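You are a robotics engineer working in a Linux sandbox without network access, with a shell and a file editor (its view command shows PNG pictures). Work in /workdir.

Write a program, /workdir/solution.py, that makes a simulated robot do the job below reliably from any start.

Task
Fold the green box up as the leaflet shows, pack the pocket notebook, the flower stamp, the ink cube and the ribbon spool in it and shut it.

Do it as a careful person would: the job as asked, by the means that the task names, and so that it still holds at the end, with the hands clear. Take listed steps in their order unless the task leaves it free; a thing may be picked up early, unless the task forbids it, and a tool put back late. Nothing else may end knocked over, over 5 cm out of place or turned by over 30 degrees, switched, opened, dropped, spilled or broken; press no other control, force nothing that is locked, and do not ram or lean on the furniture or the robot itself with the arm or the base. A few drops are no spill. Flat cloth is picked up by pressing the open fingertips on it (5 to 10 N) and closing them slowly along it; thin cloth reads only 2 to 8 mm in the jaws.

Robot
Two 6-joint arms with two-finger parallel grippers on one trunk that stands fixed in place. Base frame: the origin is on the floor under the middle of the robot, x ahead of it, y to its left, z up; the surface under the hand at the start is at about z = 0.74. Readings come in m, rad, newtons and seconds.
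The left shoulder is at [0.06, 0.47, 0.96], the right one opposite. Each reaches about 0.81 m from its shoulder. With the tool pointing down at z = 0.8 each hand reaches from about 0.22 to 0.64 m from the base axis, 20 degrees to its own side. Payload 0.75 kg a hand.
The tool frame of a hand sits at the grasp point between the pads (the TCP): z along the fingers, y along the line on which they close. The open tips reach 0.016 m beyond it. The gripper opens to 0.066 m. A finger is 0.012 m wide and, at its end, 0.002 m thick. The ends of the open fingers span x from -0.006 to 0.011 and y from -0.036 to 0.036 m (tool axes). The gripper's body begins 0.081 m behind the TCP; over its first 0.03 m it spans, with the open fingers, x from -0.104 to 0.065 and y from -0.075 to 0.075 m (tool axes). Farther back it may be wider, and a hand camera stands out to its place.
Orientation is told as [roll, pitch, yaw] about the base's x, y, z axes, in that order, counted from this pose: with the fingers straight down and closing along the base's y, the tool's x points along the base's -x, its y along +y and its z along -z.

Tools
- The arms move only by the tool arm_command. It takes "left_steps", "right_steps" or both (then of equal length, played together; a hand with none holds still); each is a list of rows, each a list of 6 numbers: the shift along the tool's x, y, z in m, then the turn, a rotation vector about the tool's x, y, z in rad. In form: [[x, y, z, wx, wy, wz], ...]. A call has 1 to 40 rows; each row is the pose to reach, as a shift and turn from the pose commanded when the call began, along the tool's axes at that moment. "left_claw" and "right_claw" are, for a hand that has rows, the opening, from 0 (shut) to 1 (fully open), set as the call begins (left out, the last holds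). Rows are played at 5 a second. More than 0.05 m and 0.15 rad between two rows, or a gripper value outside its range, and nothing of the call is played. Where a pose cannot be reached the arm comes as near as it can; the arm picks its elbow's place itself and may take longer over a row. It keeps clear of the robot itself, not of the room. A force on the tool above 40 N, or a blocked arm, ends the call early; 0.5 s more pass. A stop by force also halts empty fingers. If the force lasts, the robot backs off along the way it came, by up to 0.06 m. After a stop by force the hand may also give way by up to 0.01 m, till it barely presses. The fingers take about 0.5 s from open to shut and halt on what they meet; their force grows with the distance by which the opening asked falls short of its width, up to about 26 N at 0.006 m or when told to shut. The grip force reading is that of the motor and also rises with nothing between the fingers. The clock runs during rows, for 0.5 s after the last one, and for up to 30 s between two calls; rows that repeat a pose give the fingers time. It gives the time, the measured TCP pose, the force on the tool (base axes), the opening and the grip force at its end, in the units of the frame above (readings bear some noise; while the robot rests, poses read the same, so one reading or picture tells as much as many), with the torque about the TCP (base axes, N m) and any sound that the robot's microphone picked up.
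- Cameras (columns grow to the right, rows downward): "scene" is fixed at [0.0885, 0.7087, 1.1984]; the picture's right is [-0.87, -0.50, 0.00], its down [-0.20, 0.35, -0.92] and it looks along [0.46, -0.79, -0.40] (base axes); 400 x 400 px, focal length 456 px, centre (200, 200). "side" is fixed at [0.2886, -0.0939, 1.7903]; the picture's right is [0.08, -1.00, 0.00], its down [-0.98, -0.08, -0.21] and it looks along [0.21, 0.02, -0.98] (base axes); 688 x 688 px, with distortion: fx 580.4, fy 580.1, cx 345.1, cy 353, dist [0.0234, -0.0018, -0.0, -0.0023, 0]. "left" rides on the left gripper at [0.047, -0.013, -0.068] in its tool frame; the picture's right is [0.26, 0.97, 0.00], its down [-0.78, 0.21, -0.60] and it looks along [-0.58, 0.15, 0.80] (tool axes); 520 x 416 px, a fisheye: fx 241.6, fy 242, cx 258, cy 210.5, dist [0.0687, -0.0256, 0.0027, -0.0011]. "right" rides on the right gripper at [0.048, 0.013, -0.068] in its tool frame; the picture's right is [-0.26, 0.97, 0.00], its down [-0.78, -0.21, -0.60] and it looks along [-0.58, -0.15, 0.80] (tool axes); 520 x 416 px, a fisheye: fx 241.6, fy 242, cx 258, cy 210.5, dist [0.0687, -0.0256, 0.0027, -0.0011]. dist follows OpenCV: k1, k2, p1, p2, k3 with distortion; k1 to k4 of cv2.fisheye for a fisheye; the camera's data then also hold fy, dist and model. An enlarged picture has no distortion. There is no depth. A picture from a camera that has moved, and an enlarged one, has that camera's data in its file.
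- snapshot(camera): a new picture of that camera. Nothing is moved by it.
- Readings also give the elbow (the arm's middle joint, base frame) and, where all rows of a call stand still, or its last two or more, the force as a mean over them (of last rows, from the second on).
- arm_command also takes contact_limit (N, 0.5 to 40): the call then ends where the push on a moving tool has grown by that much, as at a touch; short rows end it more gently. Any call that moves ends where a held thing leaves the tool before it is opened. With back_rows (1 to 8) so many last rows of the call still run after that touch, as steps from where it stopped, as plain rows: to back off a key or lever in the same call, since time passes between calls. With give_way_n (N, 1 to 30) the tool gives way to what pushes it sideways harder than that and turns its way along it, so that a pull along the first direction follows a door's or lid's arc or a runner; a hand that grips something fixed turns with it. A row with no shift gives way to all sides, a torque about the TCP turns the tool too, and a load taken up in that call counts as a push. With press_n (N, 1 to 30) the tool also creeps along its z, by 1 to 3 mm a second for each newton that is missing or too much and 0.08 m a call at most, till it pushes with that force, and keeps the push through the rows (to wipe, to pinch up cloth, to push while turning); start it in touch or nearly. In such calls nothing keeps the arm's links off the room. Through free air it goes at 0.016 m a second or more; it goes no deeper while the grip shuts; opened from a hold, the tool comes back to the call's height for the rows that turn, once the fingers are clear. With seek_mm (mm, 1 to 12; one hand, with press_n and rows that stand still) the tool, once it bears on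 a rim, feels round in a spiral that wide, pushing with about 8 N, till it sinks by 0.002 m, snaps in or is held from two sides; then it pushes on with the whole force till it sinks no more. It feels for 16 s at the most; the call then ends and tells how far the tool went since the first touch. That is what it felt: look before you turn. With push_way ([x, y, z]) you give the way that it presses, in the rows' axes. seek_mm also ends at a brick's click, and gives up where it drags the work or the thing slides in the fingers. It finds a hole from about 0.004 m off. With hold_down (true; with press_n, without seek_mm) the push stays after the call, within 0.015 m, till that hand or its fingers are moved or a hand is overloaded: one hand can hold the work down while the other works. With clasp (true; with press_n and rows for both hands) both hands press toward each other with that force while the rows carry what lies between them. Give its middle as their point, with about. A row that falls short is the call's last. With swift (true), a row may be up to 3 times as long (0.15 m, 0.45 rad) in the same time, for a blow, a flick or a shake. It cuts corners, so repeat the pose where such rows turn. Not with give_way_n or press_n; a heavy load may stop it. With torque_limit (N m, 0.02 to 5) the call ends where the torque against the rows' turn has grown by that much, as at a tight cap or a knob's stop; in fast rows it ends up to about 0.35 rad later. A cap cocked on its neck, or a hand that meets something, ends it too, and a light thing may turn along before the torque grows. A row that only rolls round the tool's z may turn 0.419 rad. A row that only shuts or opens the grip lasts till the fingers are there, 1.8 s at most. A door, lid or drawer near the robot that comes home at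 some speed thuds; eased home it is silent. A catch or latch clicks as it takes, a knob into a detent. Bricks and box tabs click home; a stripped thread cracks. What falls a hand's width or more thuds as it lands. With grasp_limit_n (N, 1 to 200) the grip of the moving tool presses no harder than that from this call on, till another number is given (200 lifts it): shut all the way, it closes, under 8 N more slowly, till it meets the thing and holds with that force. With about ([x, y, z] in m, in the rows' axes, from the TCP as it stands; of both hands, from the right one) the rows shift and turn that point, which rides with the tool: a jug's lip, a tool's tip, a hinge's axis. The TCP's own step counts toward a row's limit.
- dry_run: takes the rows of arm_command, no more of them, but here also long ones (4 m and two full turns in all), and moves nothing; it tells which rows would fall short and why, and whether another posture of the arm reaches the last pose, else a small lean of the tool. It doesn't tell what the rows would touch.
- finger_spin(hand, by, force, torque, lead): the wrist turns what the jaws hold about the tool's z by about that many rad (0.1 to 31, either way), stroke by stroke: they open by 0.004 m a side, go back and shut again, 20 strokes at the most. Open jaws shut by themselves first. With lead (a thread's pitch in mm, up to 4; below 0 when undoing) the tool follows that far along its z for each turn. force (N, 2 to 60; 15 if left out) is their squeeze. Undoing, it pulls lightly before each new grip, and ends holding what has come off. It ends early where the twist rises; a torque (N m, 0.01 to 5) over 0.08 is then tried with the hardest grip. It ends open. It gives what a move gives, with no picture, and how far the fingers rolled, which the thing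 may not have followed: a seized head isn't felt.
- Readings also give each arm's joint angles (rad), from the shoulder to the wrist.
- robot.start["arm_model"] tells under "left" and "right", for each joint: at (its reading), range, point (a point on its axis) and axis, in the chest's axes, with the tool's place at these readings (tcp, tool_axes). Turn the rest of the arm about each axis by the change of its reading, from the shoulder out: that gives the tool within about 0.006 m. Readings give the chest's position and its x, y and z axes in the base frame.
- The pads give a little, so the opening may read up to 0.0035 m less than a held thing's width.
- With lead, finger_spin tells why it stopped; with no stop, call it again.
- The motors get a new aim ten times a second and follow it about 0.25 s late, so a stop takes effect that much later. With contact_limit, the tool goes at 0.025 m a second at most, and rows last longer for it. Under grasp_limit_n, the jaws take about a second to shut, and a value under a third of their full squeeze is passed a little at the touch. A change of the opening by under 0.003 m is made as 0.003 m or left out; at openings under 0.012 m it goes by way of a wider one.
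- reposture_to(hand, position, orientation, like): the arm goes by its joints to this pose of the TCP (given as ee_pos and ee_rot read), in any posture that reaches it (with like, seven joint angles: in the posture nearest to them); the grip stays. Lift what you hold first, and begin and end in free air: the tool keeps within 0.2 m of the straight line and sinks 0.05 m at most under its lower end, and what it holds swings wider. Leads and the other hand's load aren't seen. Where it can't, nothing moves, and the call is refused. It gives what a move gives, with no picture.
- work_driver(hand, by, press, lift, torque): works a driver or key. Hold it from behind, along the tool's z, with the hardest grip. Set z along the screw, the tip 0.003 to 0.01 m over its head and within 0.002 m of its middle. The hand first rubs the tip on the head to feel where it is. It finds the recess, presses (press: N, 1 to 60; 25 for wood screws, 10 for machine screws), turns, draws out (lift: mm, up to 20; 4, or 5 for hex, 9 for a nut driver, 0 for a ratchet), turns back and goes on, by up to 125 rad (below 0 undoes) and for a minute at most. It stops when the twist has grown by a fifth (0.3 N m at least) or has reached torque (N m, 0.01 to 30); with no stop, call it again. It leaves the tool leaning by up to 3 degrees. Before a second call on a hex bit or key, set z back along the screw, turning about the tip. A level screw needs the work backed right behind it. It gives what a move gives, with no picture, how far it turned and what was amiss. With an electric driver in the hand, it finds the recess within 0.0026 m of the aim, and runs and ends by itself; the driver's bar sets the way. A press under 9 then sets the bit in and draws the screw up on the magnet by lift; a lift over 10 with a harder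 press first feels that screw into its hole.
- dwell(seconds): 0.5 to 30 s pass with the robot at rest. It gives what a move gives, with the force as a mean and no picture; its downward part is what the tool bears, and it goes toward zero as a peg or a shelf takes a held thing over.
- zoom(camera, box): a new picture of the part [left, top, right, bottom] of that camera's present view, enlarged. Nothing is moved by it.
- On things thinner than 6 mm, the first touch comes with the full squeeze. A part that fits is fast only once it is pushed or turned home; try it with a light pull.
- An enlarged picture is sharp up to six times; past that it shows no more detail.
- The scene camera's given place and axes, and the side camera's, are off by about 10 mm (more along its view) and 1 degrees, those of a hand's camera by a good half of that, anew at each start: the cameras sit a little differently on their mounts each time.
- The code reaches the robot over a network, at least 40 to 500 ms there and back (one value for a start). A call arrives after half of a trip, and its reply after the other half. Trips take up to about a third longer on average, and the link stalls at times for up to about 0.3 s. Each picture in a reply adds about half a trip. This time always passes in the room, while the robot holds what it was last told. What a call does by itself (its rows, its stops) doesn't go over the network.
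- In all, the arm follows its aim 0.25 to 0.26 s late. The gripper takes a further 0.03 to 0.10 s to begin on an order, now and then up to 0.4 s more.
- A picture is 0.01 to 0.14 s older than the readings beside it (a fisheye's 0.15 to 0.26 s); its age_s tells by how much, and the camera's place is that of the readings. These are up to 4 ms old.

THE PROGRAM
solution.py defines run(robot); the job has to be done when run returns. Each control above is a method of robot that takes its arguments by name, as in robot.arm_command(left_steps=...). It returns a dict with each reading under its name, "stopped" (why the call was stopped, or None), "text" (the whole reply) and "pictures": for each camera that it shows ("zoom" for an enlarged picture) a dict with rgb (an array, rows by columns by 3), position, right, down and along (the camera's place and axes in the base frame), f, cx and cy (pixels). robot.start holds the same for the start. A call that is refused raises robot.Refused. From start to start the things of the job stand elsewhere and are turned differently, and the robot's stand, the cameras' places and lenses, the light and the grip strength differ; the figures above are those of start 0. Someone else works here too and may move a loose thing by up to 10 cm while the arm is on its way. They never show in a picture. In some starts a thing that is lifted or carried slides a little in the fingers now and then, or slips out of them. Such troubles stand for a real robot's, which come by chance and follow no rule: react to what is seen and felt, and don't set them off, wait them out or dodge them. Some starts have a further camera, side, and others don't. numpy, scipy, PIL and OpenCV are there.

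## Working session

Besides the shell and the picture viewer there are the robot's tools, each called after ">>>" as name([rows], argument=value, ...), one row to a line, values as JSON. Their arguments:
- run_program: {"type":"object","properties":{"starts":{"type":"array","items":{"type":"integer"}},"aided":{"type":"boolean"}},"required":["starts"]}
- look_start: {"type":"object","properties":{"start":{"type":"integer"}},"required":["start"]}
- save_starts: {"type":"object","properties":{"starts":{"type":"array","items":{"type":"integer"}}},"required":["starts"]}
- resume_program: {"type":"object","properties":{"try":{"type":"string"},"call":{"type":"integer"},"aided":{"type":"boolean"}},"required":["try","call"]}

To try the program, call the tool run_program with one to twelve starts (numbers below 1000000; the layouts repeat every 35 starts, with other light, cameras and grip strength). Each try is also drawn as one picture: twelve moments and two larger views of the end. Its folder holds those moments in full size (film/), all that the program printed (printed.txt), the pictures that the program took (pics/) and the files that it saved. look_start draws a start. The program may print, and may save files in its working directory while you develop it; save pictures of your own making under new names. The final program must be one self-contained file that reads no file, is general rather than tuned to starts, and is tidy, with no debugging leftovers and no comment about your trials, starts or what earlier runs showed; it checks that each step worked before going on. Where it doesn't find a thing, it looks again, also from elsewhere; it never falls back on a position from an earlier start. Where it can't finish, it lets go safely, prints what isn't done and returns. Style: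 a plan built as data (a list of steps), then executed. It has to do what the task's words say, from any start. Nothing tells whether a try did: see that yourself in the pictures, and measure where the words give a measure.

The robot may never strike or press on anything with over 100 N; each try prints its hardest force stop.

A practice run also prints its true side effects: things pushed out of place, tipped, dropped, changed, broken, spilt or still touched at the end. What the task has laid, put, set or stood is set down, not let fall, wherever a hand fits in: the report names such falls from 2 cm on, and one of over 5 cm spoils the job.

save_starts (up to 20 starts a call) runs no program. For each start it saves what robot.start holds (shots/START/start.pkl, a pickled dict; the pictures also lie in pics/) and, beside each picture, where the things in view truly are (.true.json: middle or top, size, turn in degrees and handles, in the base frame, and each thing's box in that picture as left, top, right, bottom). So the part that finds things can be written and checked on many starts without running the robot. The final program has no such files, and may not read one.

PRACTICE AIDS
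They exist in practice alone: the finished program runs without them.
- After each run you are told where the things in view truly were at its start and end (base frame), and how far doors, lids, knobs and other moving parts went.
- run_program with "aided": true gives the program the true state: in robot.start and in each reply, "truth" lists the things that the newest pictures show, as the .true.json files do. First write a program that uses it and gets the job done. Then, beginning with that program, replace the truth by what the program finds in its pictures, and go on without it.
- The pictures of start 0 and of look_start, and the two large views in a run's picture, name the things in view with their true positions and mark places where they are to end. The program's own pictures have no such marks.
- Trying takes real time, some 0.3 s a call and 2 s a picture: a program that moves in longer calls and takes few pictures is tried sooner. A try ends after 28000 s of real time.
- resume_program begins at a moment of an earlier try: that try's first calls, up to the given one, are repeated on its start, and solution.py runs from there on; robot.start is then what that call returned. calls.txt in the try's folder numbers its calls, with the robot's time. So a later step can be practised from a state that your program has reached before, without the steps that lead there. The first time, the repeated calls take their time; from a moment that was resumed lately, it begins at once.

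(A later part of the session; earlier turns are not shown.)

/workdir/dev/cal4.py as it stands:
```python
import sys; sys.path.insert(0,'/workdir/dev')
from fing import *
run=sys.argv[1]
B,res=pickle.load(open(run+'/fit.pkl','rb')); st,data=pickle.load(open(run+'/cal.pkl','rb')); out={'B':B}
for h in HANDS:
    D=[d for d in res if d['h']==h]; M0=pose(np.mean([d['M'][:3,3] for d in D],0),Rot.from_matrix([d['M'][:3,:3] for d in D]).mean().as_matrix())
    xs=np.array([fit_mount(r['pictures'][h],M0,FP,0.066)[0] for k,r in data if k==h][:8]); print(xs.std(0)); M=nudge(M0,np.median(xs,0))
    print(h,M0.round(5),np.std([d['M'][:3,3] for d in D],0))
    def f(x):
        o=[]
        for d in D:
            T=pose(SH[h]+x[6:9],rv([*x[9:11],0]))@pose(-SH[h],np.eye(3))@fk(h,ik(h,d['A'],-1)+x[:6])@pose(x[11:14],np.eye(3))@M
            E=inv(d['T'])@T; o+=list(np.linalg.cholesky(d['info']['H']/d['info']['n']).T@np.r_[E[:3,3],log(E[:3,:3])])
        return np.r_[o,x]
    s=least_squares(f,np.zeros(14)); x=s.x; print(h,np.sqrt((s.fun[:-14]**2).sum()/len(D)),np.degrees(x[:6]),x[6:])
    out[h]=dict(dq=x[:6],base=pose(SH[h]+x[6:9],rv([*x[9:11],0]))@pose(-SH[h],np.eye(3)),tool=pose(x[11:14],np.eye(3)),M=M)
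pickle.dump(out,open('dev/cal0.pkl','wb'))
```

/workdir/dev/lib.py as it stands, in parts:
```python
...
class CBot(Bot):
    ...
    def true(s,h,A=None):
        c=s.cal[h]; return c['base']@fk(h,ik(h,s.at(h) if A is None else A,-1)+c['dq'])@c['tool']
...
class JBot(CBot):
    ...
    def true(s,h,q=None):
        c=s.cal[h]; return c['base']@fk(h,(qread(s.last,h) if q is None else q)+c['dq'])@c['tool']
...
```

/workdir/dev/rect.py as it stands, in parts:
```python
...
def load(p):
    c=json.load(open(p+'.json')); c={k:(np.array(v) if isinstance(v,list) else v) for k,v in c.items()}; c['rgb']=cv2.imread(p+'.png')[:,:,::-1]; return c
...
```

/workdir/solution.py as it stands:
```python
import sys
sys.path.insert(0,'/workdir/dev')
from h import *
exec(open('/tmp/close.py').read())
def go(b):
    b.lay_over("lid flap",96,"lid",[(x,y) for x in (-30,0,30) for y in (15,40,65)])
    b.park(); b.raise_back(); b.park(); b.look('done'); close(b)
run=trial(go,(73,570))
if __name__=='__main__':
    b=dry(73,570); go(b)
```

View /tmp/m.png

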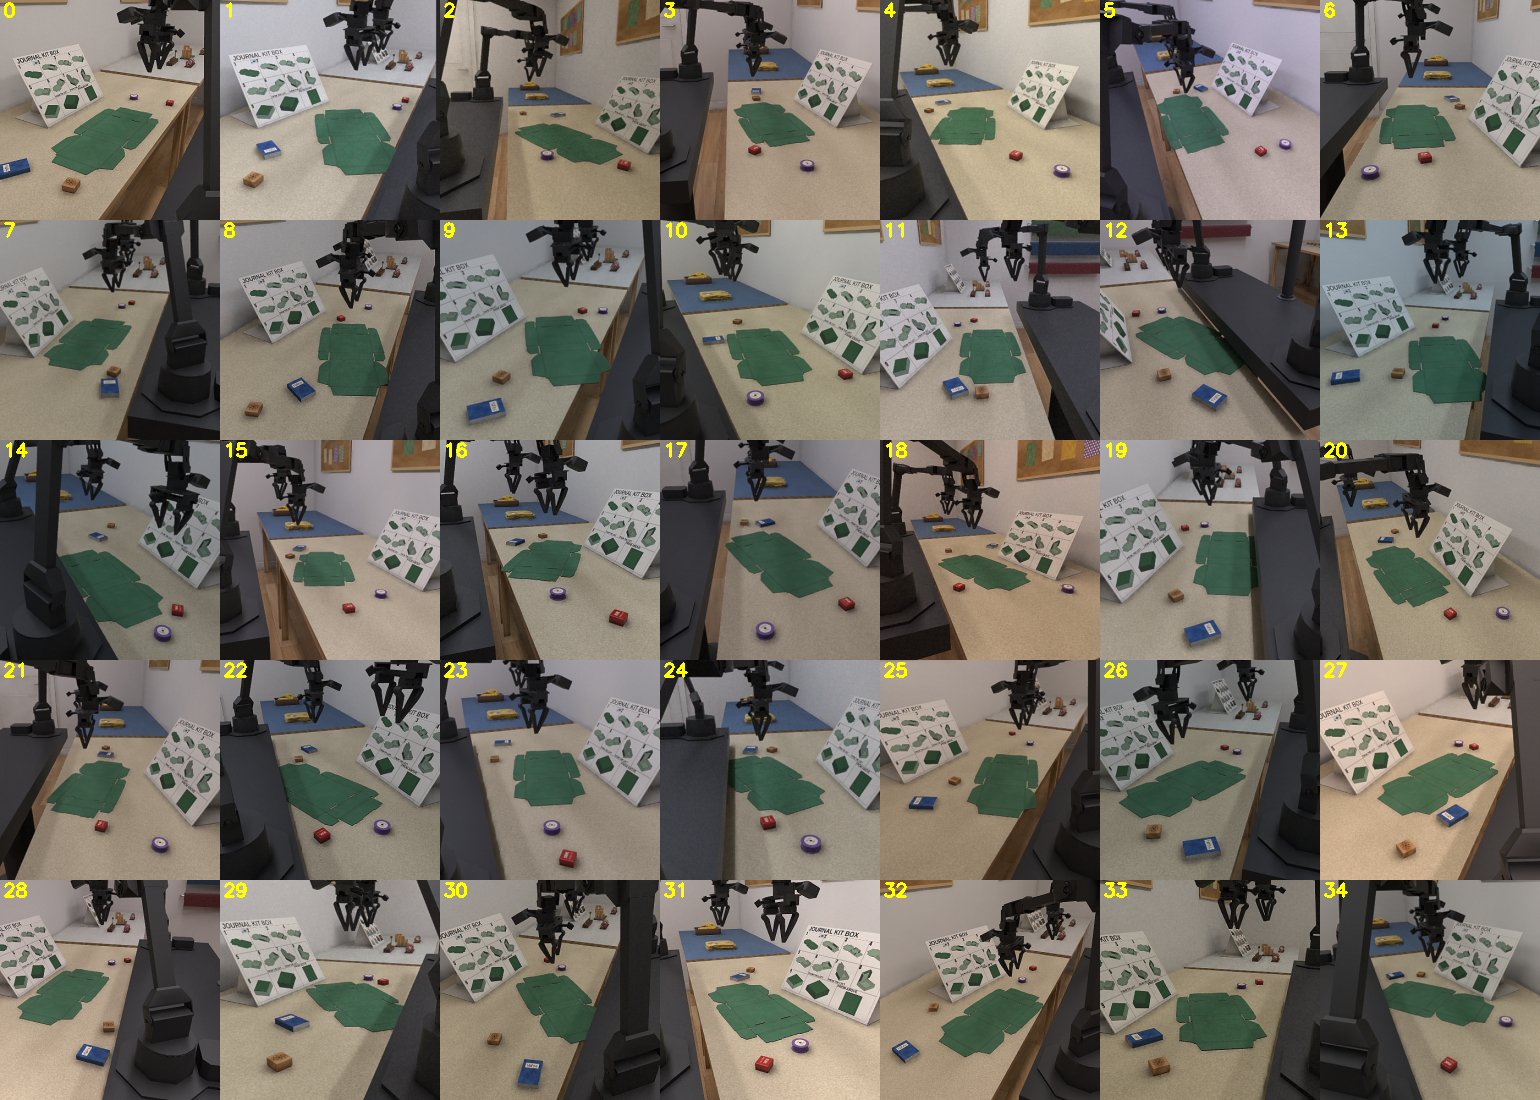

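```bash
cd /workdir; ls runs/*/fit.pkl; cp dev/cal0.pkl /tmp/cal0.bak; r=$(dirname $(ls runs/*/fit.pkl | tail -1)); python3 dev/cal4.py $r; cp /tmp/cal0.bak dev/cal0.pkl; python3 dev/cal2.py $r | grep -E "rms"; sed -n '/def /,$p' $r/solution.py | head -40; python3 - <<'E'
import json,glob,pickle,numpy as np
z=set()
for f in glob.glob('shots/*/pics/*.true.json'):
    d=json.load(open(f)); L=d if isinstance(d,list) else d.get('things',d)
    for t in L:
        if t['name']=='green box': z.add(tuple(t['foot_top_z']))
        if t['name']=='leaflet': print(f,t)
print(z)
st=pickle.load(open('shots/3/start.pkl','rb')); print([k for k in st]); print({k:v for k,v in st['pictures']['left'].items() if k!='rgb'})
E
```

```text
runs/005_start0/fit.pkl
[0.0001 0.0001 0.     0.0007 0.0007 0.0002]
left [[ 0.2568 -0.7756 -0.5766  0.0477]
 [ 0.9665  0.206   0.1533 -0.0127]
 [-0.0001 -0.5967  0.8025 -0.0685]
 [ 0.      0.      0.      1.    ]] [0.0002 0.0002 0.0001]
left 0.3316153757186316 [ 1.2475 -0.9683 -0.0006 -4.1195  3.0303 -2.2472] [ 0.0096 -0.0041 -0.0006  0.0134  0.0132  0.0002 -0.0004 -0.0006]
[0.0001 0.0001 0.     0.001  0.0007 0.0003]
right [[-0.2554 -0.7758 -0.577   0.047 ]
 [ 0.9668 -0.205  -0.1523  0.0125]
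 [-0.0001 -0.5968  0.8024 -0.0672]
 [ 0.      0.      0.      1.    ]] [0.0003 0.0005 0.0002]
right 0.2329998178412208 [ 0.5719  0.3456 -0.1113 -1.8323 -1.1525 -3.5214] [-0.0049  0.002  -0.0002 -0.0038 -0.0068  0.0001 -0.0002  0.0001]
left  rms [1.83 1.46 0.54 0.73 1.21 0.71]
left g rms [1.4  1.   0.69 0.96 0.93 0.88]
left gb rms [1.39 1.01 0.69 0.96 0.94 0.88]
left gbs rms [0.93 0.86 0.72 0.74 0.81 0.77]
left gbB rms [0.29 0.33 0.32 0.22 0.17 0.22]
left gbsB rms [0.27 0.33 0.28 0.21 0.17 0.21]
right  rms [0.82 0.88 0.64 0.71 0.69 0.47]
right g rms [0.75 0.66 0.64 0.73 0.57 0.5 ]
right gb rms [0.75 0.66 0.65 0.72 0.57 0.49]
right gbs rms [0.66 0.67 0.65 0.69 0.58 0.49]
right gbB rms [0.45 0.32 0.56 0.23 0.2  0.22]
right gbsB rms [0.45 0.33 0.52 0.18 0.19 0.23]
def run(robot):
    b=Bot(robot); rng=np.random.default_rng(1); data=[]
    c=np.array(b.truth['green box']['centre']); yaw=np.radians(b.truth['green box']['yaw']); mid=c+Rz(yaw)@[0,0.06,0]
    park={h:pose([0.27,-SG[h]*0.42,1.03],DOWN) for h in HANDS}
    b.move(left=park['left'],right=park['right'],step=0.045)
    data.append(('side',b.call('snapshot',camera='side')))
    data.append(('scene',b.call('snapshot',camera='scene')))
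    for h in HANDS:
        n=0
        while n<22:
            p=mid+[rng.uniform(-.13,.06),-SG[h]*rng.uniform(-0.08,.22),0]; p[2]=rng.uniform(0.82,0.92)
            out=unit([*(p-SH[h])[:2],0]); side=np.cross([0,0,1],out)
            z=unit(np.array([0,0,-1])+out*rng.uniform(-.2,.9)+side*rng.uniform(-.6,.6))
            R=frame(z,side)@Rz(rng.uniform(-1.5,1.5)); T=pose(p,R); q=ik(h,T,0.1)
            if q is None or q[4]<0.5: continue
            along=R@[-.58,-SG[h]*.15,.8]; cp=p+R@[.047,0,-.068]
            if along@unit(mid-cp)<0.88: continue
            body=np.array([p+R@[x,y,-0.085] for x in (-.104,.065) for y in (-.075,.075)])
            if body[:,2].min()<0.81 or body[:,0].min()<0.27 or body[:,0].max()>c[0]+0.16: continue
            path=jpath(h,b.cmd[h],T)
            if min(t[2,3] for t in path)<0.80: path=[shifted(t,[0,0,max(0,0.81-t[2,3])]) for t in path]
            b.move(**{h:path},hold=3,step=0.045,turn=0.14); r=b.call('snapshot',camera=h); data.append((h,r)); n+=1
            E=inv(fk(h,qread(b.last,h)))@b.at(h)
            print(h,qread(b.last,h),'fk diff',np.round(E[:3,3]*1e3,1),'track',np.round((b.at(h)[:3,3]-T[:3,3])*1e3,1),np.round(qread(b.last,h)-q,3),b.last[h+'_force'], list(r.keys()) if n==1 else '')
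            data[-1]=(h,dict(b.last,pictures=r['pictures'],truth=r['truth']))
        b.move(**{h:jpath(h,b.cmd[h],park[h])},step=0.045)
    pickle.dump((dict(robot.start),data),open('cal.pkl','wb'))
shots/34/pics/000_side.true.json {'name': 'leaflet', 'centre': [0.645, 0.175, 0.873], 'size': [0.42, 0.193, 0.265], 'yaw': -76.0, 'tilt': 0, 'foot_top_z': [0.74, 1.005], 'box': [30, 15, 374, 316]}
shots/34/pics/000_scene.true.json {'name': 'leaflet', 'centre': [0.645, 0.175, 0.873], 'size': [0.42, 0.193, 0.265], 'yaw': -76.0, 'tilt': 0, 'foot_top_z': [0.74, 1.005], 'box': [207, 75, 370, 220]}
shots/34/pics/000_right.true.json {'name': 'leaflet', 'centre': [0.645, 0.175, 0.873], 'size': [0.42, 0.193, 0.265], 'yaw': -76.0, 'tilt': 0, 'foot_top_z': [0.74, 1.005], 'box': [296, 124, 512, 416]}
shots/34/pics/000_left.true.json {'name': 'leaflet', 'centre': [0.645, 0.175, 0.873], 'size': [0.42, 0.193, 0.265], 'yaw': -76.0, 'tilt': 0, 'foot_top_z': [0.74, 1.005], 'box': [3, 161, 281, 405]}
{(0.74, 0.743)}
['stopped', 'text', 'clock', 'left_ee_pos', 'left_ee_rot', 'left_force', 'left_wrist_torque', 'left_width', 'left_gripper_force', 'left_joint angles', 'left_elbow', 'right_ee_pos', 'right_ee_rot', 'right_force', 'right_wrist_torque', 'right_width', 'right_gripper_force', 'right_joint angles', 'right_elbow', 'chest position', 'chest axes', 'pictures', 'arm_model']
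{'position': array([0.3271, 0.1716, 1.0893]), 'right': array([-0.2535,  0.9673,  0.0128]), 'down': array([0.7828, 0.1973, 0.5902]), 'along': array([ 0.5683,  0.1596, -0.8071]), 'f': 241.6, 'cx': 258.0, 'cy': 210.5, 'fy': 242.0, 'dist': array([ 0.0687, -0.0256,  0.0027, -0.0011]), 'model': 'fisheye', 'age_s': 0.173}
```

```bash
cd /workdir; ls; ls src dev; wc -l src/* dev/*.py; ls runs | tail -5
```

```text
dev
pics
runs
shots
solution.py
src
start0
dev:
__pycache__
cal0.pkl
cal1.py
cal2.py
cal3.py
cal4.py
ctr
exp.py
exp2.py
fing.py
geo.py
h.py
head.py
idn.py
lib.py
m.png
m2.png
mont.py
rect.py
tab.py
tab2.py
vis.py

src:
a_core.py
b_box.py
d_plan.py
e_fold.py
   336 src/a_core.py
    81 src/b_box.py
   139 src/d_plan.py
   438 src/e_fold.py
    15 dev/cal1.py
    38 dev/cal2.py
    27 dev/cal3.py
    17 dev/cal4.py
   163 dev/exp.py
    77 dev/exp2.py
    60 dev/fing.py
    19 dev/geo.py
    88 dev/h.py
     6 dev/head.py
    19 dev/idn.py
   183 dev/lib.py
    16 dev/mont.py
    24 dev/rect.py
    14 dev/tab.py
     9 dev/tab2.py
    75 dev/vis.py
  1844 total
073_start0
074_start0
075_start0
076_start0
077_start0
```

```bash
cd /workdir; cat src/a_core.py src/b_box.py
```

```text
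"""Folds the mailer box as its leaflet shows, packs the four things and shuts the lid.

Lengths are in mm and angles in degrees, except joint angles (rad) and what goes to the robot.
"""
import copy
import itertools
import re
from collections import namedtuple

import cv2
import numpy as np
from scipy.ndimage import map_coordinates
from scipy.optimize import least_squares
from scipy.spatial.transform import Rotation


class Trouble(Exception):
    """A step did not do what it should."""


# ---------------------------------------------------------------- geometry

X, Y, Z = np.eye(3)


def sin(angle):
    return np.sin(np.radians(angle))


def cos(angle):
    return np.cos(np.radians(angle))


def unit(v):
    return v / (np.linalg.norm(v, axis=-1, keepdims=True) + 1e-12)


def pose(place, axes=np.eye(3)):
    T = np.zeros(np.shape(place)[:-1] + (4, 4))
    T[..., :3, :3], T[..., :3, 3], T[..., 3, 3] = axes, place, 1
    return T


def shift(x, y, z):
    return pose(np.array([x, y, z], float))


def about(axis, rad):
    """Rotation matrices about the x, y or z axis (0, 1, 2)."""
    i, j = (axis + 1) % 3, (axis + 2) % 3
    R = np.zeros(np.shape(rad) + (3, 3))
    R[..., axis, axis] = 1
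    R[..., i, i] = R[..., j, j] = np.cos(rad)
    R[..., j, i] = np.sin(rad)
    R[..., i, j] = -R[..., j, i]
    return R


def turn(axis, angle):
    return pose(np.zeros(3), about(axis, np.radians(angle)))


def nudge(x):
    """The pose of a shift and a rotation vector."""
    return pose(x[:3], Rotation.from_rotvec(x[3:]).as_matrix())


def apart(A, B):
    """The shift and rotation vector that lead from A to B, in A's axes."""
    D = inverse(A) @ B
    return np.r_[D[:3, 3], Rotation.from_matrix(D[:3, :3]).as_rotvec()]


def inverse(T):
    return pose(-T[:3, :3].T @ T[:3, 3], T[:3, :3].T)


def carry(T, points):
    return np.asarray(points, float) @ T[:3, :3].T + T[:3, 3]


def raised(T, height):
    return shift(0, 0, height) @ T


def heading(T):
    return np.degrees(np.arctan2(T[1, 0], T[0, 0]))


def wrap(angle, period=360):
    return (angle + period / 2) % period - period / 2


def parts(A, B, step, swing):
    d = apart(A, B)
    return max(1, int(np.ceil(max(np.linalg.norm(d[:3]) / step, np.degrees(np.linalg.norm(d[3:])) / swing))))


def line(A, B, count):
    d = apart(A, B)
    return [A @ nudge(d * (i + 1) / count) for i in range(count)]


# ---------------------------------------------------------------- arms

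DOWN = np.diag([-1.0, 1, -1, 1])
TIP = np.array([3.5, 0, 16])
OPEN = 66.0
UPPER, BEND, FOREARM, WRIST = np.hypot(60, 300), np.arctan2(60, 300), 300.0, 199.7
LOW = np.array([-3.054, -1.815, 0.035, -3.054, -1.8326, -3.054])
HIGH = np.array([3.054, 1.2217, 3.1067, 3.054, 2.199, 3.054])
LINK_MASS = np.array([0.79, 0.32, 0.41, 0.12, 0.6])
SOFT = np.array([8, 4, 4, 23, 9, 20]) * 1e-3
SAG = np.array([0, 2.7, 1.3, 23, 9, 20]) * 1e-3
STICK = np.array([1.2, 1.0, 7, 2.7, 3.3, 2.2]) * 1e-3
STICK_LOADED = np.array([0, 1.7, 0, 0, 0, 0]) * 1e-3
FINGER_BALLS = np.array([(0, 2, -5, 5), (-1, 6, -21, 10), (-3, 10, -38, 16), (-3, 14, -58, 22), (-3, 15, -82, 24)])
BODY_BALLS = np.array([(9, y, -110, 27) for y in (-58, -30, 0, 30, 58)]
                      + [(-3, 0, -134, 36), (-3, 0, -176, 32), (-3, 0, -216, 42), (-88, 0, -108, 33),
                         (-58, 0, -126, 26), (57, 13, -92, 18), (39, 13, -104, 14)])
FINGERS = 2 * len(FINGER_BALLS)


def tool_reading(reply, name):
    axes = Rotation.from_euler("xyz", reply[name + "_ee_rot"]).as_matrix()
    return pose(1000 * np.array(reply[name + "_ee_pos"]), axes) @ DOWN


class Hand:
    """One arm. Its poses are those of the point between the fingertips' ends."""

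    def __init__(self, name, reply):
        self.name = name
        self.sign = 1 if name == "right" else -1
        self.shoulder = np.array([60.0, -470 * self.sign, 960])
        self.offsets, self.base, self.tip = np.zeros(6), np.eye(4), pose(TIP)
        self.load = None
        self.take(reply)
        self.reset(self.read, self.reading)

    def take(self, reply):
        self.reading = tool_reading(reply, self.name)
        self.read = self.solve_as_read(self.reading)
        self.width = 1000 * reply[self.name + "_width"]
        self.squeeze = reply[self.name + "_gripper_force"]
        self.force = np.array(reply[self.name + "_force"])

    def reset(self, goal, sent):
        self.goal, self.sent = goal, sent
        self.way, self.trim, self.push = np.zeros(6), np.zeros(6), np.zeros(3)

    def links(self, q):
        swing = about(2, self.sign * q[..., 0])
        fore = swing @ about(1, q[..., 1] + q[..., 2])
        roll = fore @ about(2, self.sign * q[..., 3])
        tool = roll @ about(1, q[..., 4]) @ about(2, self.sign * q[..., 5])
        elbow = self.shoulder + UPPER * (swing @ about(1, q[..., 1] + BEND))[..., 2]
        return swing, fore, roll, tool, elbow, elbow + FOREARM * fore[..., 2]

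    def as_read(self, q):
        *_, tool, _, wrist = self.links(q)
        return pose(wrist + WRIST * tool[..., 2], tool)

    def solve_as_read(self, T):
        d = T[..., :3, 3] - WRIST * T[..., :3, 2] - self.shoulder
        c = np.clip(((d * d).sum(-1) - UPPER ** 2 - FOREARM ** 2) / (2 * UPPER * FOREARM), -1, 1)
        elbow, swing = np.arccos(c), np.arctan2(d[..., 1], d[..., 0])
        up = (np.arctan2(np.hypot(d[..., 0], d[..., 1]), d[..., 2])
              - np.arctan2(FOREARM * np.sin(elbow), UPPER + FOREARM * c))
        M = np.swapaxes(about(2, swing) @ about(1, up + elbow), -1, -2) @ T[..., :3, :3]
        return np.stack([self.sign * swing, up - BEND, elbow + BEND,
                         self.sign * np.arctan2(M[..., 1, 2], M[..., 0, 2]), np.arccos(np.clip(M[..., 2, 2], -1, 1)),
                         self.sign * np.arctan2(M[..., 2, 1], -M[..., 2, 0])], -1)

    def at(self, q=None):
        return self.base @ self.as_read((self.read if q is None else q) + self.offsets) @ self.tip

    def solve(self, T):
        return self.solve_as_read(inverse(self.base) @ T @ inverse(self.tip)) - self.offsets

    @staticmethod
    def margin(q):
        """How far the postures along a path keep from limits, a stretched elbow and a straight wrist."""
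        room = np.minimum(np.minimum(q - LOW, HIGH - q).min(-1), np.minimum(q[..., 4] - 0.2, 0.7 * (q[..., 2] - 0.5)))
        jumps = np.abs(np.diff(q, axis=-2)).max(axis=(-1, -2), initial=0) > 2.5
        return np.where(jumps, -1, room.min(-1))

    def mechanics(self, q):
        """The joint torques of the arm's weight (N m) and the fingertip's motion per joint (m/rad)."""
        swing, fore, roll, tool, elbow, wrist = self.links(q)
        axes = np.array([self.sign * Z, swing[:, 1], swing[:, 1], self.sign * fore[:, 2], roll[:, 1],
                         self.sign * tool[:, 2]])
        pivots = np.array([self.shoulder, self.shoulder, elbow, wrist, wrist, wrist])
        masses = np.array([0.32 * self.shoulder + 0.68 * elbow, 0.65 * elbow + 0.35 * wrist,
                           0.15 * elbow + 0.85 * wrist, wrist + tool @ [0, 0, 46], wrist + tool @ [-25, 0, 100]])
        levers = (np.cross(masses - pivots[:, None], -Z) * axes[:, None]).sum(-1) / 1000
        weight = (9.81 * LINK_MASS * levers * (np.arange(1, 6) >= np.arange(6)[:, None])).sum(1)
        return weight, np.cross(axes, wrist + (WRIST + TIP[2]) * tool[:, 2] - pivots) / 1000

    def aim(self, q, push):
        """The command that brings the soft joints to q, against weight and friction, pushing with push."""
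        weight, motion = self.mechanics(q)
        self.way, self.goal = np.clip(self.way + (q - self.goal) / 0.003, -1, 1), q
        friction = (STICK + STICK_LOADED * np.abs(weight - motion @ push)) * self.way
        return self.as_read(q - SAG * weight + friction + self.trim + SOFT * (motion @ push))

    def balls(self, q, width):
        """Spheres that enclose the fingers, the gripper and the forearm: centres and radii."""
        own = np.concatenate([FINGER_BALLS * [1, side, 1, 1] + [0, side * width / 2, 0, 0] for side in (-1, 1)]
                             + [BODY_BALLS * [1, self.sign, 1, 1]])
        T = self.at(q)
        *_, elbow, wrist = self.links(q + self.offsets)
        share = np.linspace(0.17, 1, 6)[:, None]
        centres = [own[:, :3] @ np.swapaxes(T[..., :3, :3], -1, -2) + T[..., None, :3, 3],
                   wrist[..., None, :] * (1 - share) + elbow[..., None, :] * share]
        return np.concatenate(centres, -2), np.r_[own[:, 3], [45] * 6]


class Rig:
    """Moves the two arms."""

    def __init__(self, robot):
        self.robot, self.clicks = robot, 0
        self.hands = self.left, self.right = [Hand(name, robot.start) for name in ("left", "right")]

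    def other(self, hand):
        return self.left if hand is self.right else self.right

    def call(self, control, **arguments):
        try:
            reply = getattr(self.robot, control)(**arguments)
        except self.robot.Refused as refusal:
            raise Trouble(f"{control} was refused: {refusal}")
        self.clicks += sum(row.count("click") for row in reply["text"].splitlines() if row.startswith("heard"))
        if "left_ee_pos" in reply:
            for hand in self.hands:
                hand.take(reply)
        return reply

    def wait(self, seconds):
        self.call("dwell", seconds=seconds)

    def anchor(self, hand, q=None):
        """Gives the arm an absolute command, from which later rows are counted."""
        q = hand.goal if q is None else q
        T = hand.as_read(q - SAG * hand.mechanics(q)[0])
        self.call("reposture_to", hand=hand.name, position=(T[:3, 3] / 1000).tolist(),
                  orientation=Rotation.from_matrix((T @ DOWN)[:3, :3]).as_euler("xyz").tolist())
        hand.reset(q, T)

    def play(self, postures, pushes=None, widths=None, **options):
        """Plays equally long lists of postures; a new push sets in over the first three."""
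        first = {hand: hand.push for hand in postures}
        for hand, push in (pushes or {}).items():
            hand.push = np.array(push, float)
        for hand, width in (widths or {}).items():
            options[hand.name + "_claw"] = float(np.clip(width / OPEN, 0, 1))
        count = len(next(iter(postures.values())))
        shares = np.minimum(1, np.arange(1, count + 1) / min(count, 3))
        rows = [{hand: hand.aim(postures[hand][i], first[hand] + share * (hand.push - first[hand])) for hand in postures}
                for i, share in enumerate(shares)]
        for _ in range(count + 4):
            rows = self.send(self.subdivide(rows), options)
            if not rows:
                return
        raise Trouble("the arm keeps stopping")

    @staticmethod
    def subdivide(rows):
        fine = [{hand: hand.sent for hand in rows[0]}]
        for row in rows:
            pieces = max(parts(fine[-1][hand], T, 48, 8.4) for hand, T in row.items())
            fine += [dict(zip(row, poses)) for poses in zip(*[line(fine[-1][hand], T, pieces) for hand, T in row.items()])]
        return fine[1:]

    def send(self, rows, options):
        """Plays as many rows as one call takes and returns those still to play."""
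        steps = {hand.name + "_steps": [(apart(hand.sent, row[hand]) / [1e3, 1e3, 1e3, 1, 1, 1]).tolist()
                                        for row in rows[:40]] for hand in rows[0]}
        stopped = self.call("arm_command", **steps, **options)["stopped"]
        for hand, T in rows[:40][-1].items():
            hand.sent = hand.reading if stopped else T
        if not stopped:
            return rows[40:]
        row = re.search(r"row (\d+)", stopped)
        if row and "left the tool" in stopped and not any(hand.load for hand in rows[0]):
            return rows[min(int(row[1]), len(rows)) - 1:]
        for hand in rows[0]:
            hand.reset(hand.read, hand.reading)
        raise Trouble(f"the arm {stopped}")

    def move_both(self, paths, pushes=None, widths=None, step=12, swing=4, hold=0, **options):
        """Takes each hand along straight lines through its poses, at step mm and swing degrees a row."""
        postures = {hand: [] for hand in paths}
        last = {hand: hand.at(hand.goal) for hand in paths}
        for poses in zip(*paths.values()):
            count = max(parts(last[hand], T, step, swing) for hand, T in zip(paths, poses))
            for hand, T in zip(paths, poses):
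                postures[hand] += list(hand.solve(np.array(line(last[hand], T, count))))
                last[hand] = T
        for hand in paths:
            postures[hand] += postures[hand][-1:] * hold
            if hand.margin(np.array([hand.goal] + postures[hand])[1:]) < -0.06:
                raise Trouble(f"the {hand.name} arm cannot follow its path")
        self.play(postures, pushes, widths, **options)

    def move(self, hand, *poses, push=None, width=None, **options):
        self.move_both({hand: poses}, None if push is None else {hand: push},
                       None if width is None else {hand: width}, **options)

    def stay(self, hand, rows, **options):
        self.move(hand, hand.at(hand.goal), hold=rows - 1, **options)

    def correct(self, hand, gain=0.7):
        """Learns from the readings how much the next commands must lead; returns the miss in mm."""
        miss = hand.goal - hand.read
        hand.way = np.where(np.abs(miss) > 0.002, np.sign(miss), hand.way)
        hand.trim = np.clip(hand.trim + gain * miss * (np.abs(miss) > 0.001), -0.008 / SOFT.min() * SOFT - 0.03,
                            0.008 / SOFT.min() * SOFT + 0.03)
        return self.miss(hand)

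    @staticmethod
    def miss(hand):
        return np.linalg.norm(hand.at()[:3, 3] - hand.at(hand.goal)[:3, 3])

    def settle(self, hand, tries=3, within=1.2):
        for _ in range(tries):
            if self.miss(hand) < within:
                break
            self.correct(hand)
            self.stay(hand, 2)

    def ease(self, hand, *poses, **options):
        """A move that takes all push off the hand."""
        hand.trim = np.zeros(6)
        self.move(hand, *poses, push=np.zeros(3), **options)


# ---------------------------------------------------------------- the box

CARD = 3.0
Panel = namedtuple("Panel", "parent hinge outward outline")
Block = namedtuple("Block", "name frame low high")


def symmetric(*half):
    return [*half, *[(-x, y) for x, y in reversed(half)]]


def both_sides(name, parent, hinge, outward, outline):
    """A panel on the right of the blank and its mirror image on the left."""
    mirror = np.array([-1, 1])
    return {name.format("right"): Panel(parent.format("right"), hinge, outward, np.array(outline)),
            name.format("left"): Panel(parent.format("left"), hinge * mirror, outward * mirror,
                                       np.array(outline)[::-1] * mirror)}


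def across(name, parent, y, *half):
    return {name: Panel(parent, (0, y), (0, np.sign(y)), np.array(symmetric(*half)))}


# Outlines and creases as they lie in the flat blank: origin in the middle of the base, y toward the lid.
PANELS = {
    "base": Panel(None, (0, 0), (0, 1), np.array(symmetric((86.5, -81.6), (86.5, 81.6)))),
    **both_sides("{} side", "base", (86.5, 0), (1, 0), [(86.5, -78.3), (133.5, -78.3), (133.5, 78.3), (86.5, 78.3)]),
    **both_sides("{} front ear", "{} side", (110.8, -78.3), (0, -1),
                 [(89.8, -137.8), (121.3, -137.8), (131.8, -118), (131.8, -78.3), (89.8, -78.3)]),
    **both_sides("{} back ear", "{} side", (110.8, 78.3), (0, 1),
                 [(89.8, 78.3), (131.8, 78.3), (131.8, 113), (121.3, 132.5), (89.8, 132.5)]),
    **across("front wall", "base", -81.6, (88, -128.6), (88, -81.6)),
    **across("wall top", "front wall", -128.6, (83.5, -135.2), (83.5, -128.6)),
    **across("inner wall", "wall top", -135.2, (30, -180), (32, -182.8), (63, -182.8), (65, -180), (80.7, -180),
             (83.5, -135.2)),
    **across("back wall", "base", 81.6, (86.5, 81.6), (86.5, 128.6)),
    **across("lid", "back wall", 128.6, (82.1, 128.6), (82.1, 281.7)),
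    **both_sides("{} lid wing", "lid", (82.1, 205), (1, 0),
                 [(82.1, 135), (89.5, 136.7), (97.3, 141.5), (105.4, 150.2), (113.5, 163), (121.3, 178),
                  (121.3, 260), (82.1, 275.3)]),
    **across("lid flap", "lid", 281.7, (77, 281.7), (65.7, 320.5)),
}
CREASED = [name for name in PANELS if name != "base"]
# A crease's frame has x along the crease, y out along the unfolded panel and z out of the inner face.
CREASE = {name: pose(np.r_[p.hinge, 0], np.stack([np.cross([*p.outward, 0], Z), [*p.outward, 0], Z], 1))
          for name, p in PANELS.items()}
OUTLINE = {name: carry(inverse(CREASE[name]), np.c_[p.outline, np.zeros(len(p.outline))]) for name, p in PANELS.items()}
LENGTH = {name: outline[:, 1].max() for name, outline in OUTLINE.items()}
BREADTH = {name: np.ptp(outline[:, 0]) for name, outline in OUTLINE.items()}


def full_height(name, spots, margin=12):
    """Those of the spots along a crease at which its panel has its whole length."""
    edge = OUTLINE[name][OUTLINE[name][:, 1] > LENGTH[name] - 1, 0]
    return [spot for spot in spots if edge.min() + margin <= spot <= edge.max() - margin]


class Box:
    """Where the box stands and how far each crease is folded."""

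    def __init__(self, place):
        self.place = place
        self.angle = dict.fromkeys(PANELS, 0.0)

    def folded(self, angles):
        box = copy.deepcopy(self)
        box.angle.update(angles)
        return box

    def crease(self, name):
        parent = PANELS[name].parent
        return self.place if parent is None else self.panel(parent) @ inverse(CREASE[parent]) @ CREASE[name]

    def panel(self, name):
        return self.crease(name) @ turn(0, self.angle[name])

    def blocks(self):
        return [Block(name, self.panel(name), outline.min(0) - Z * CARD / 2, outline.max(0) + Z * CARD / 2)
                for name, outline in OUTLINE.items()]
```

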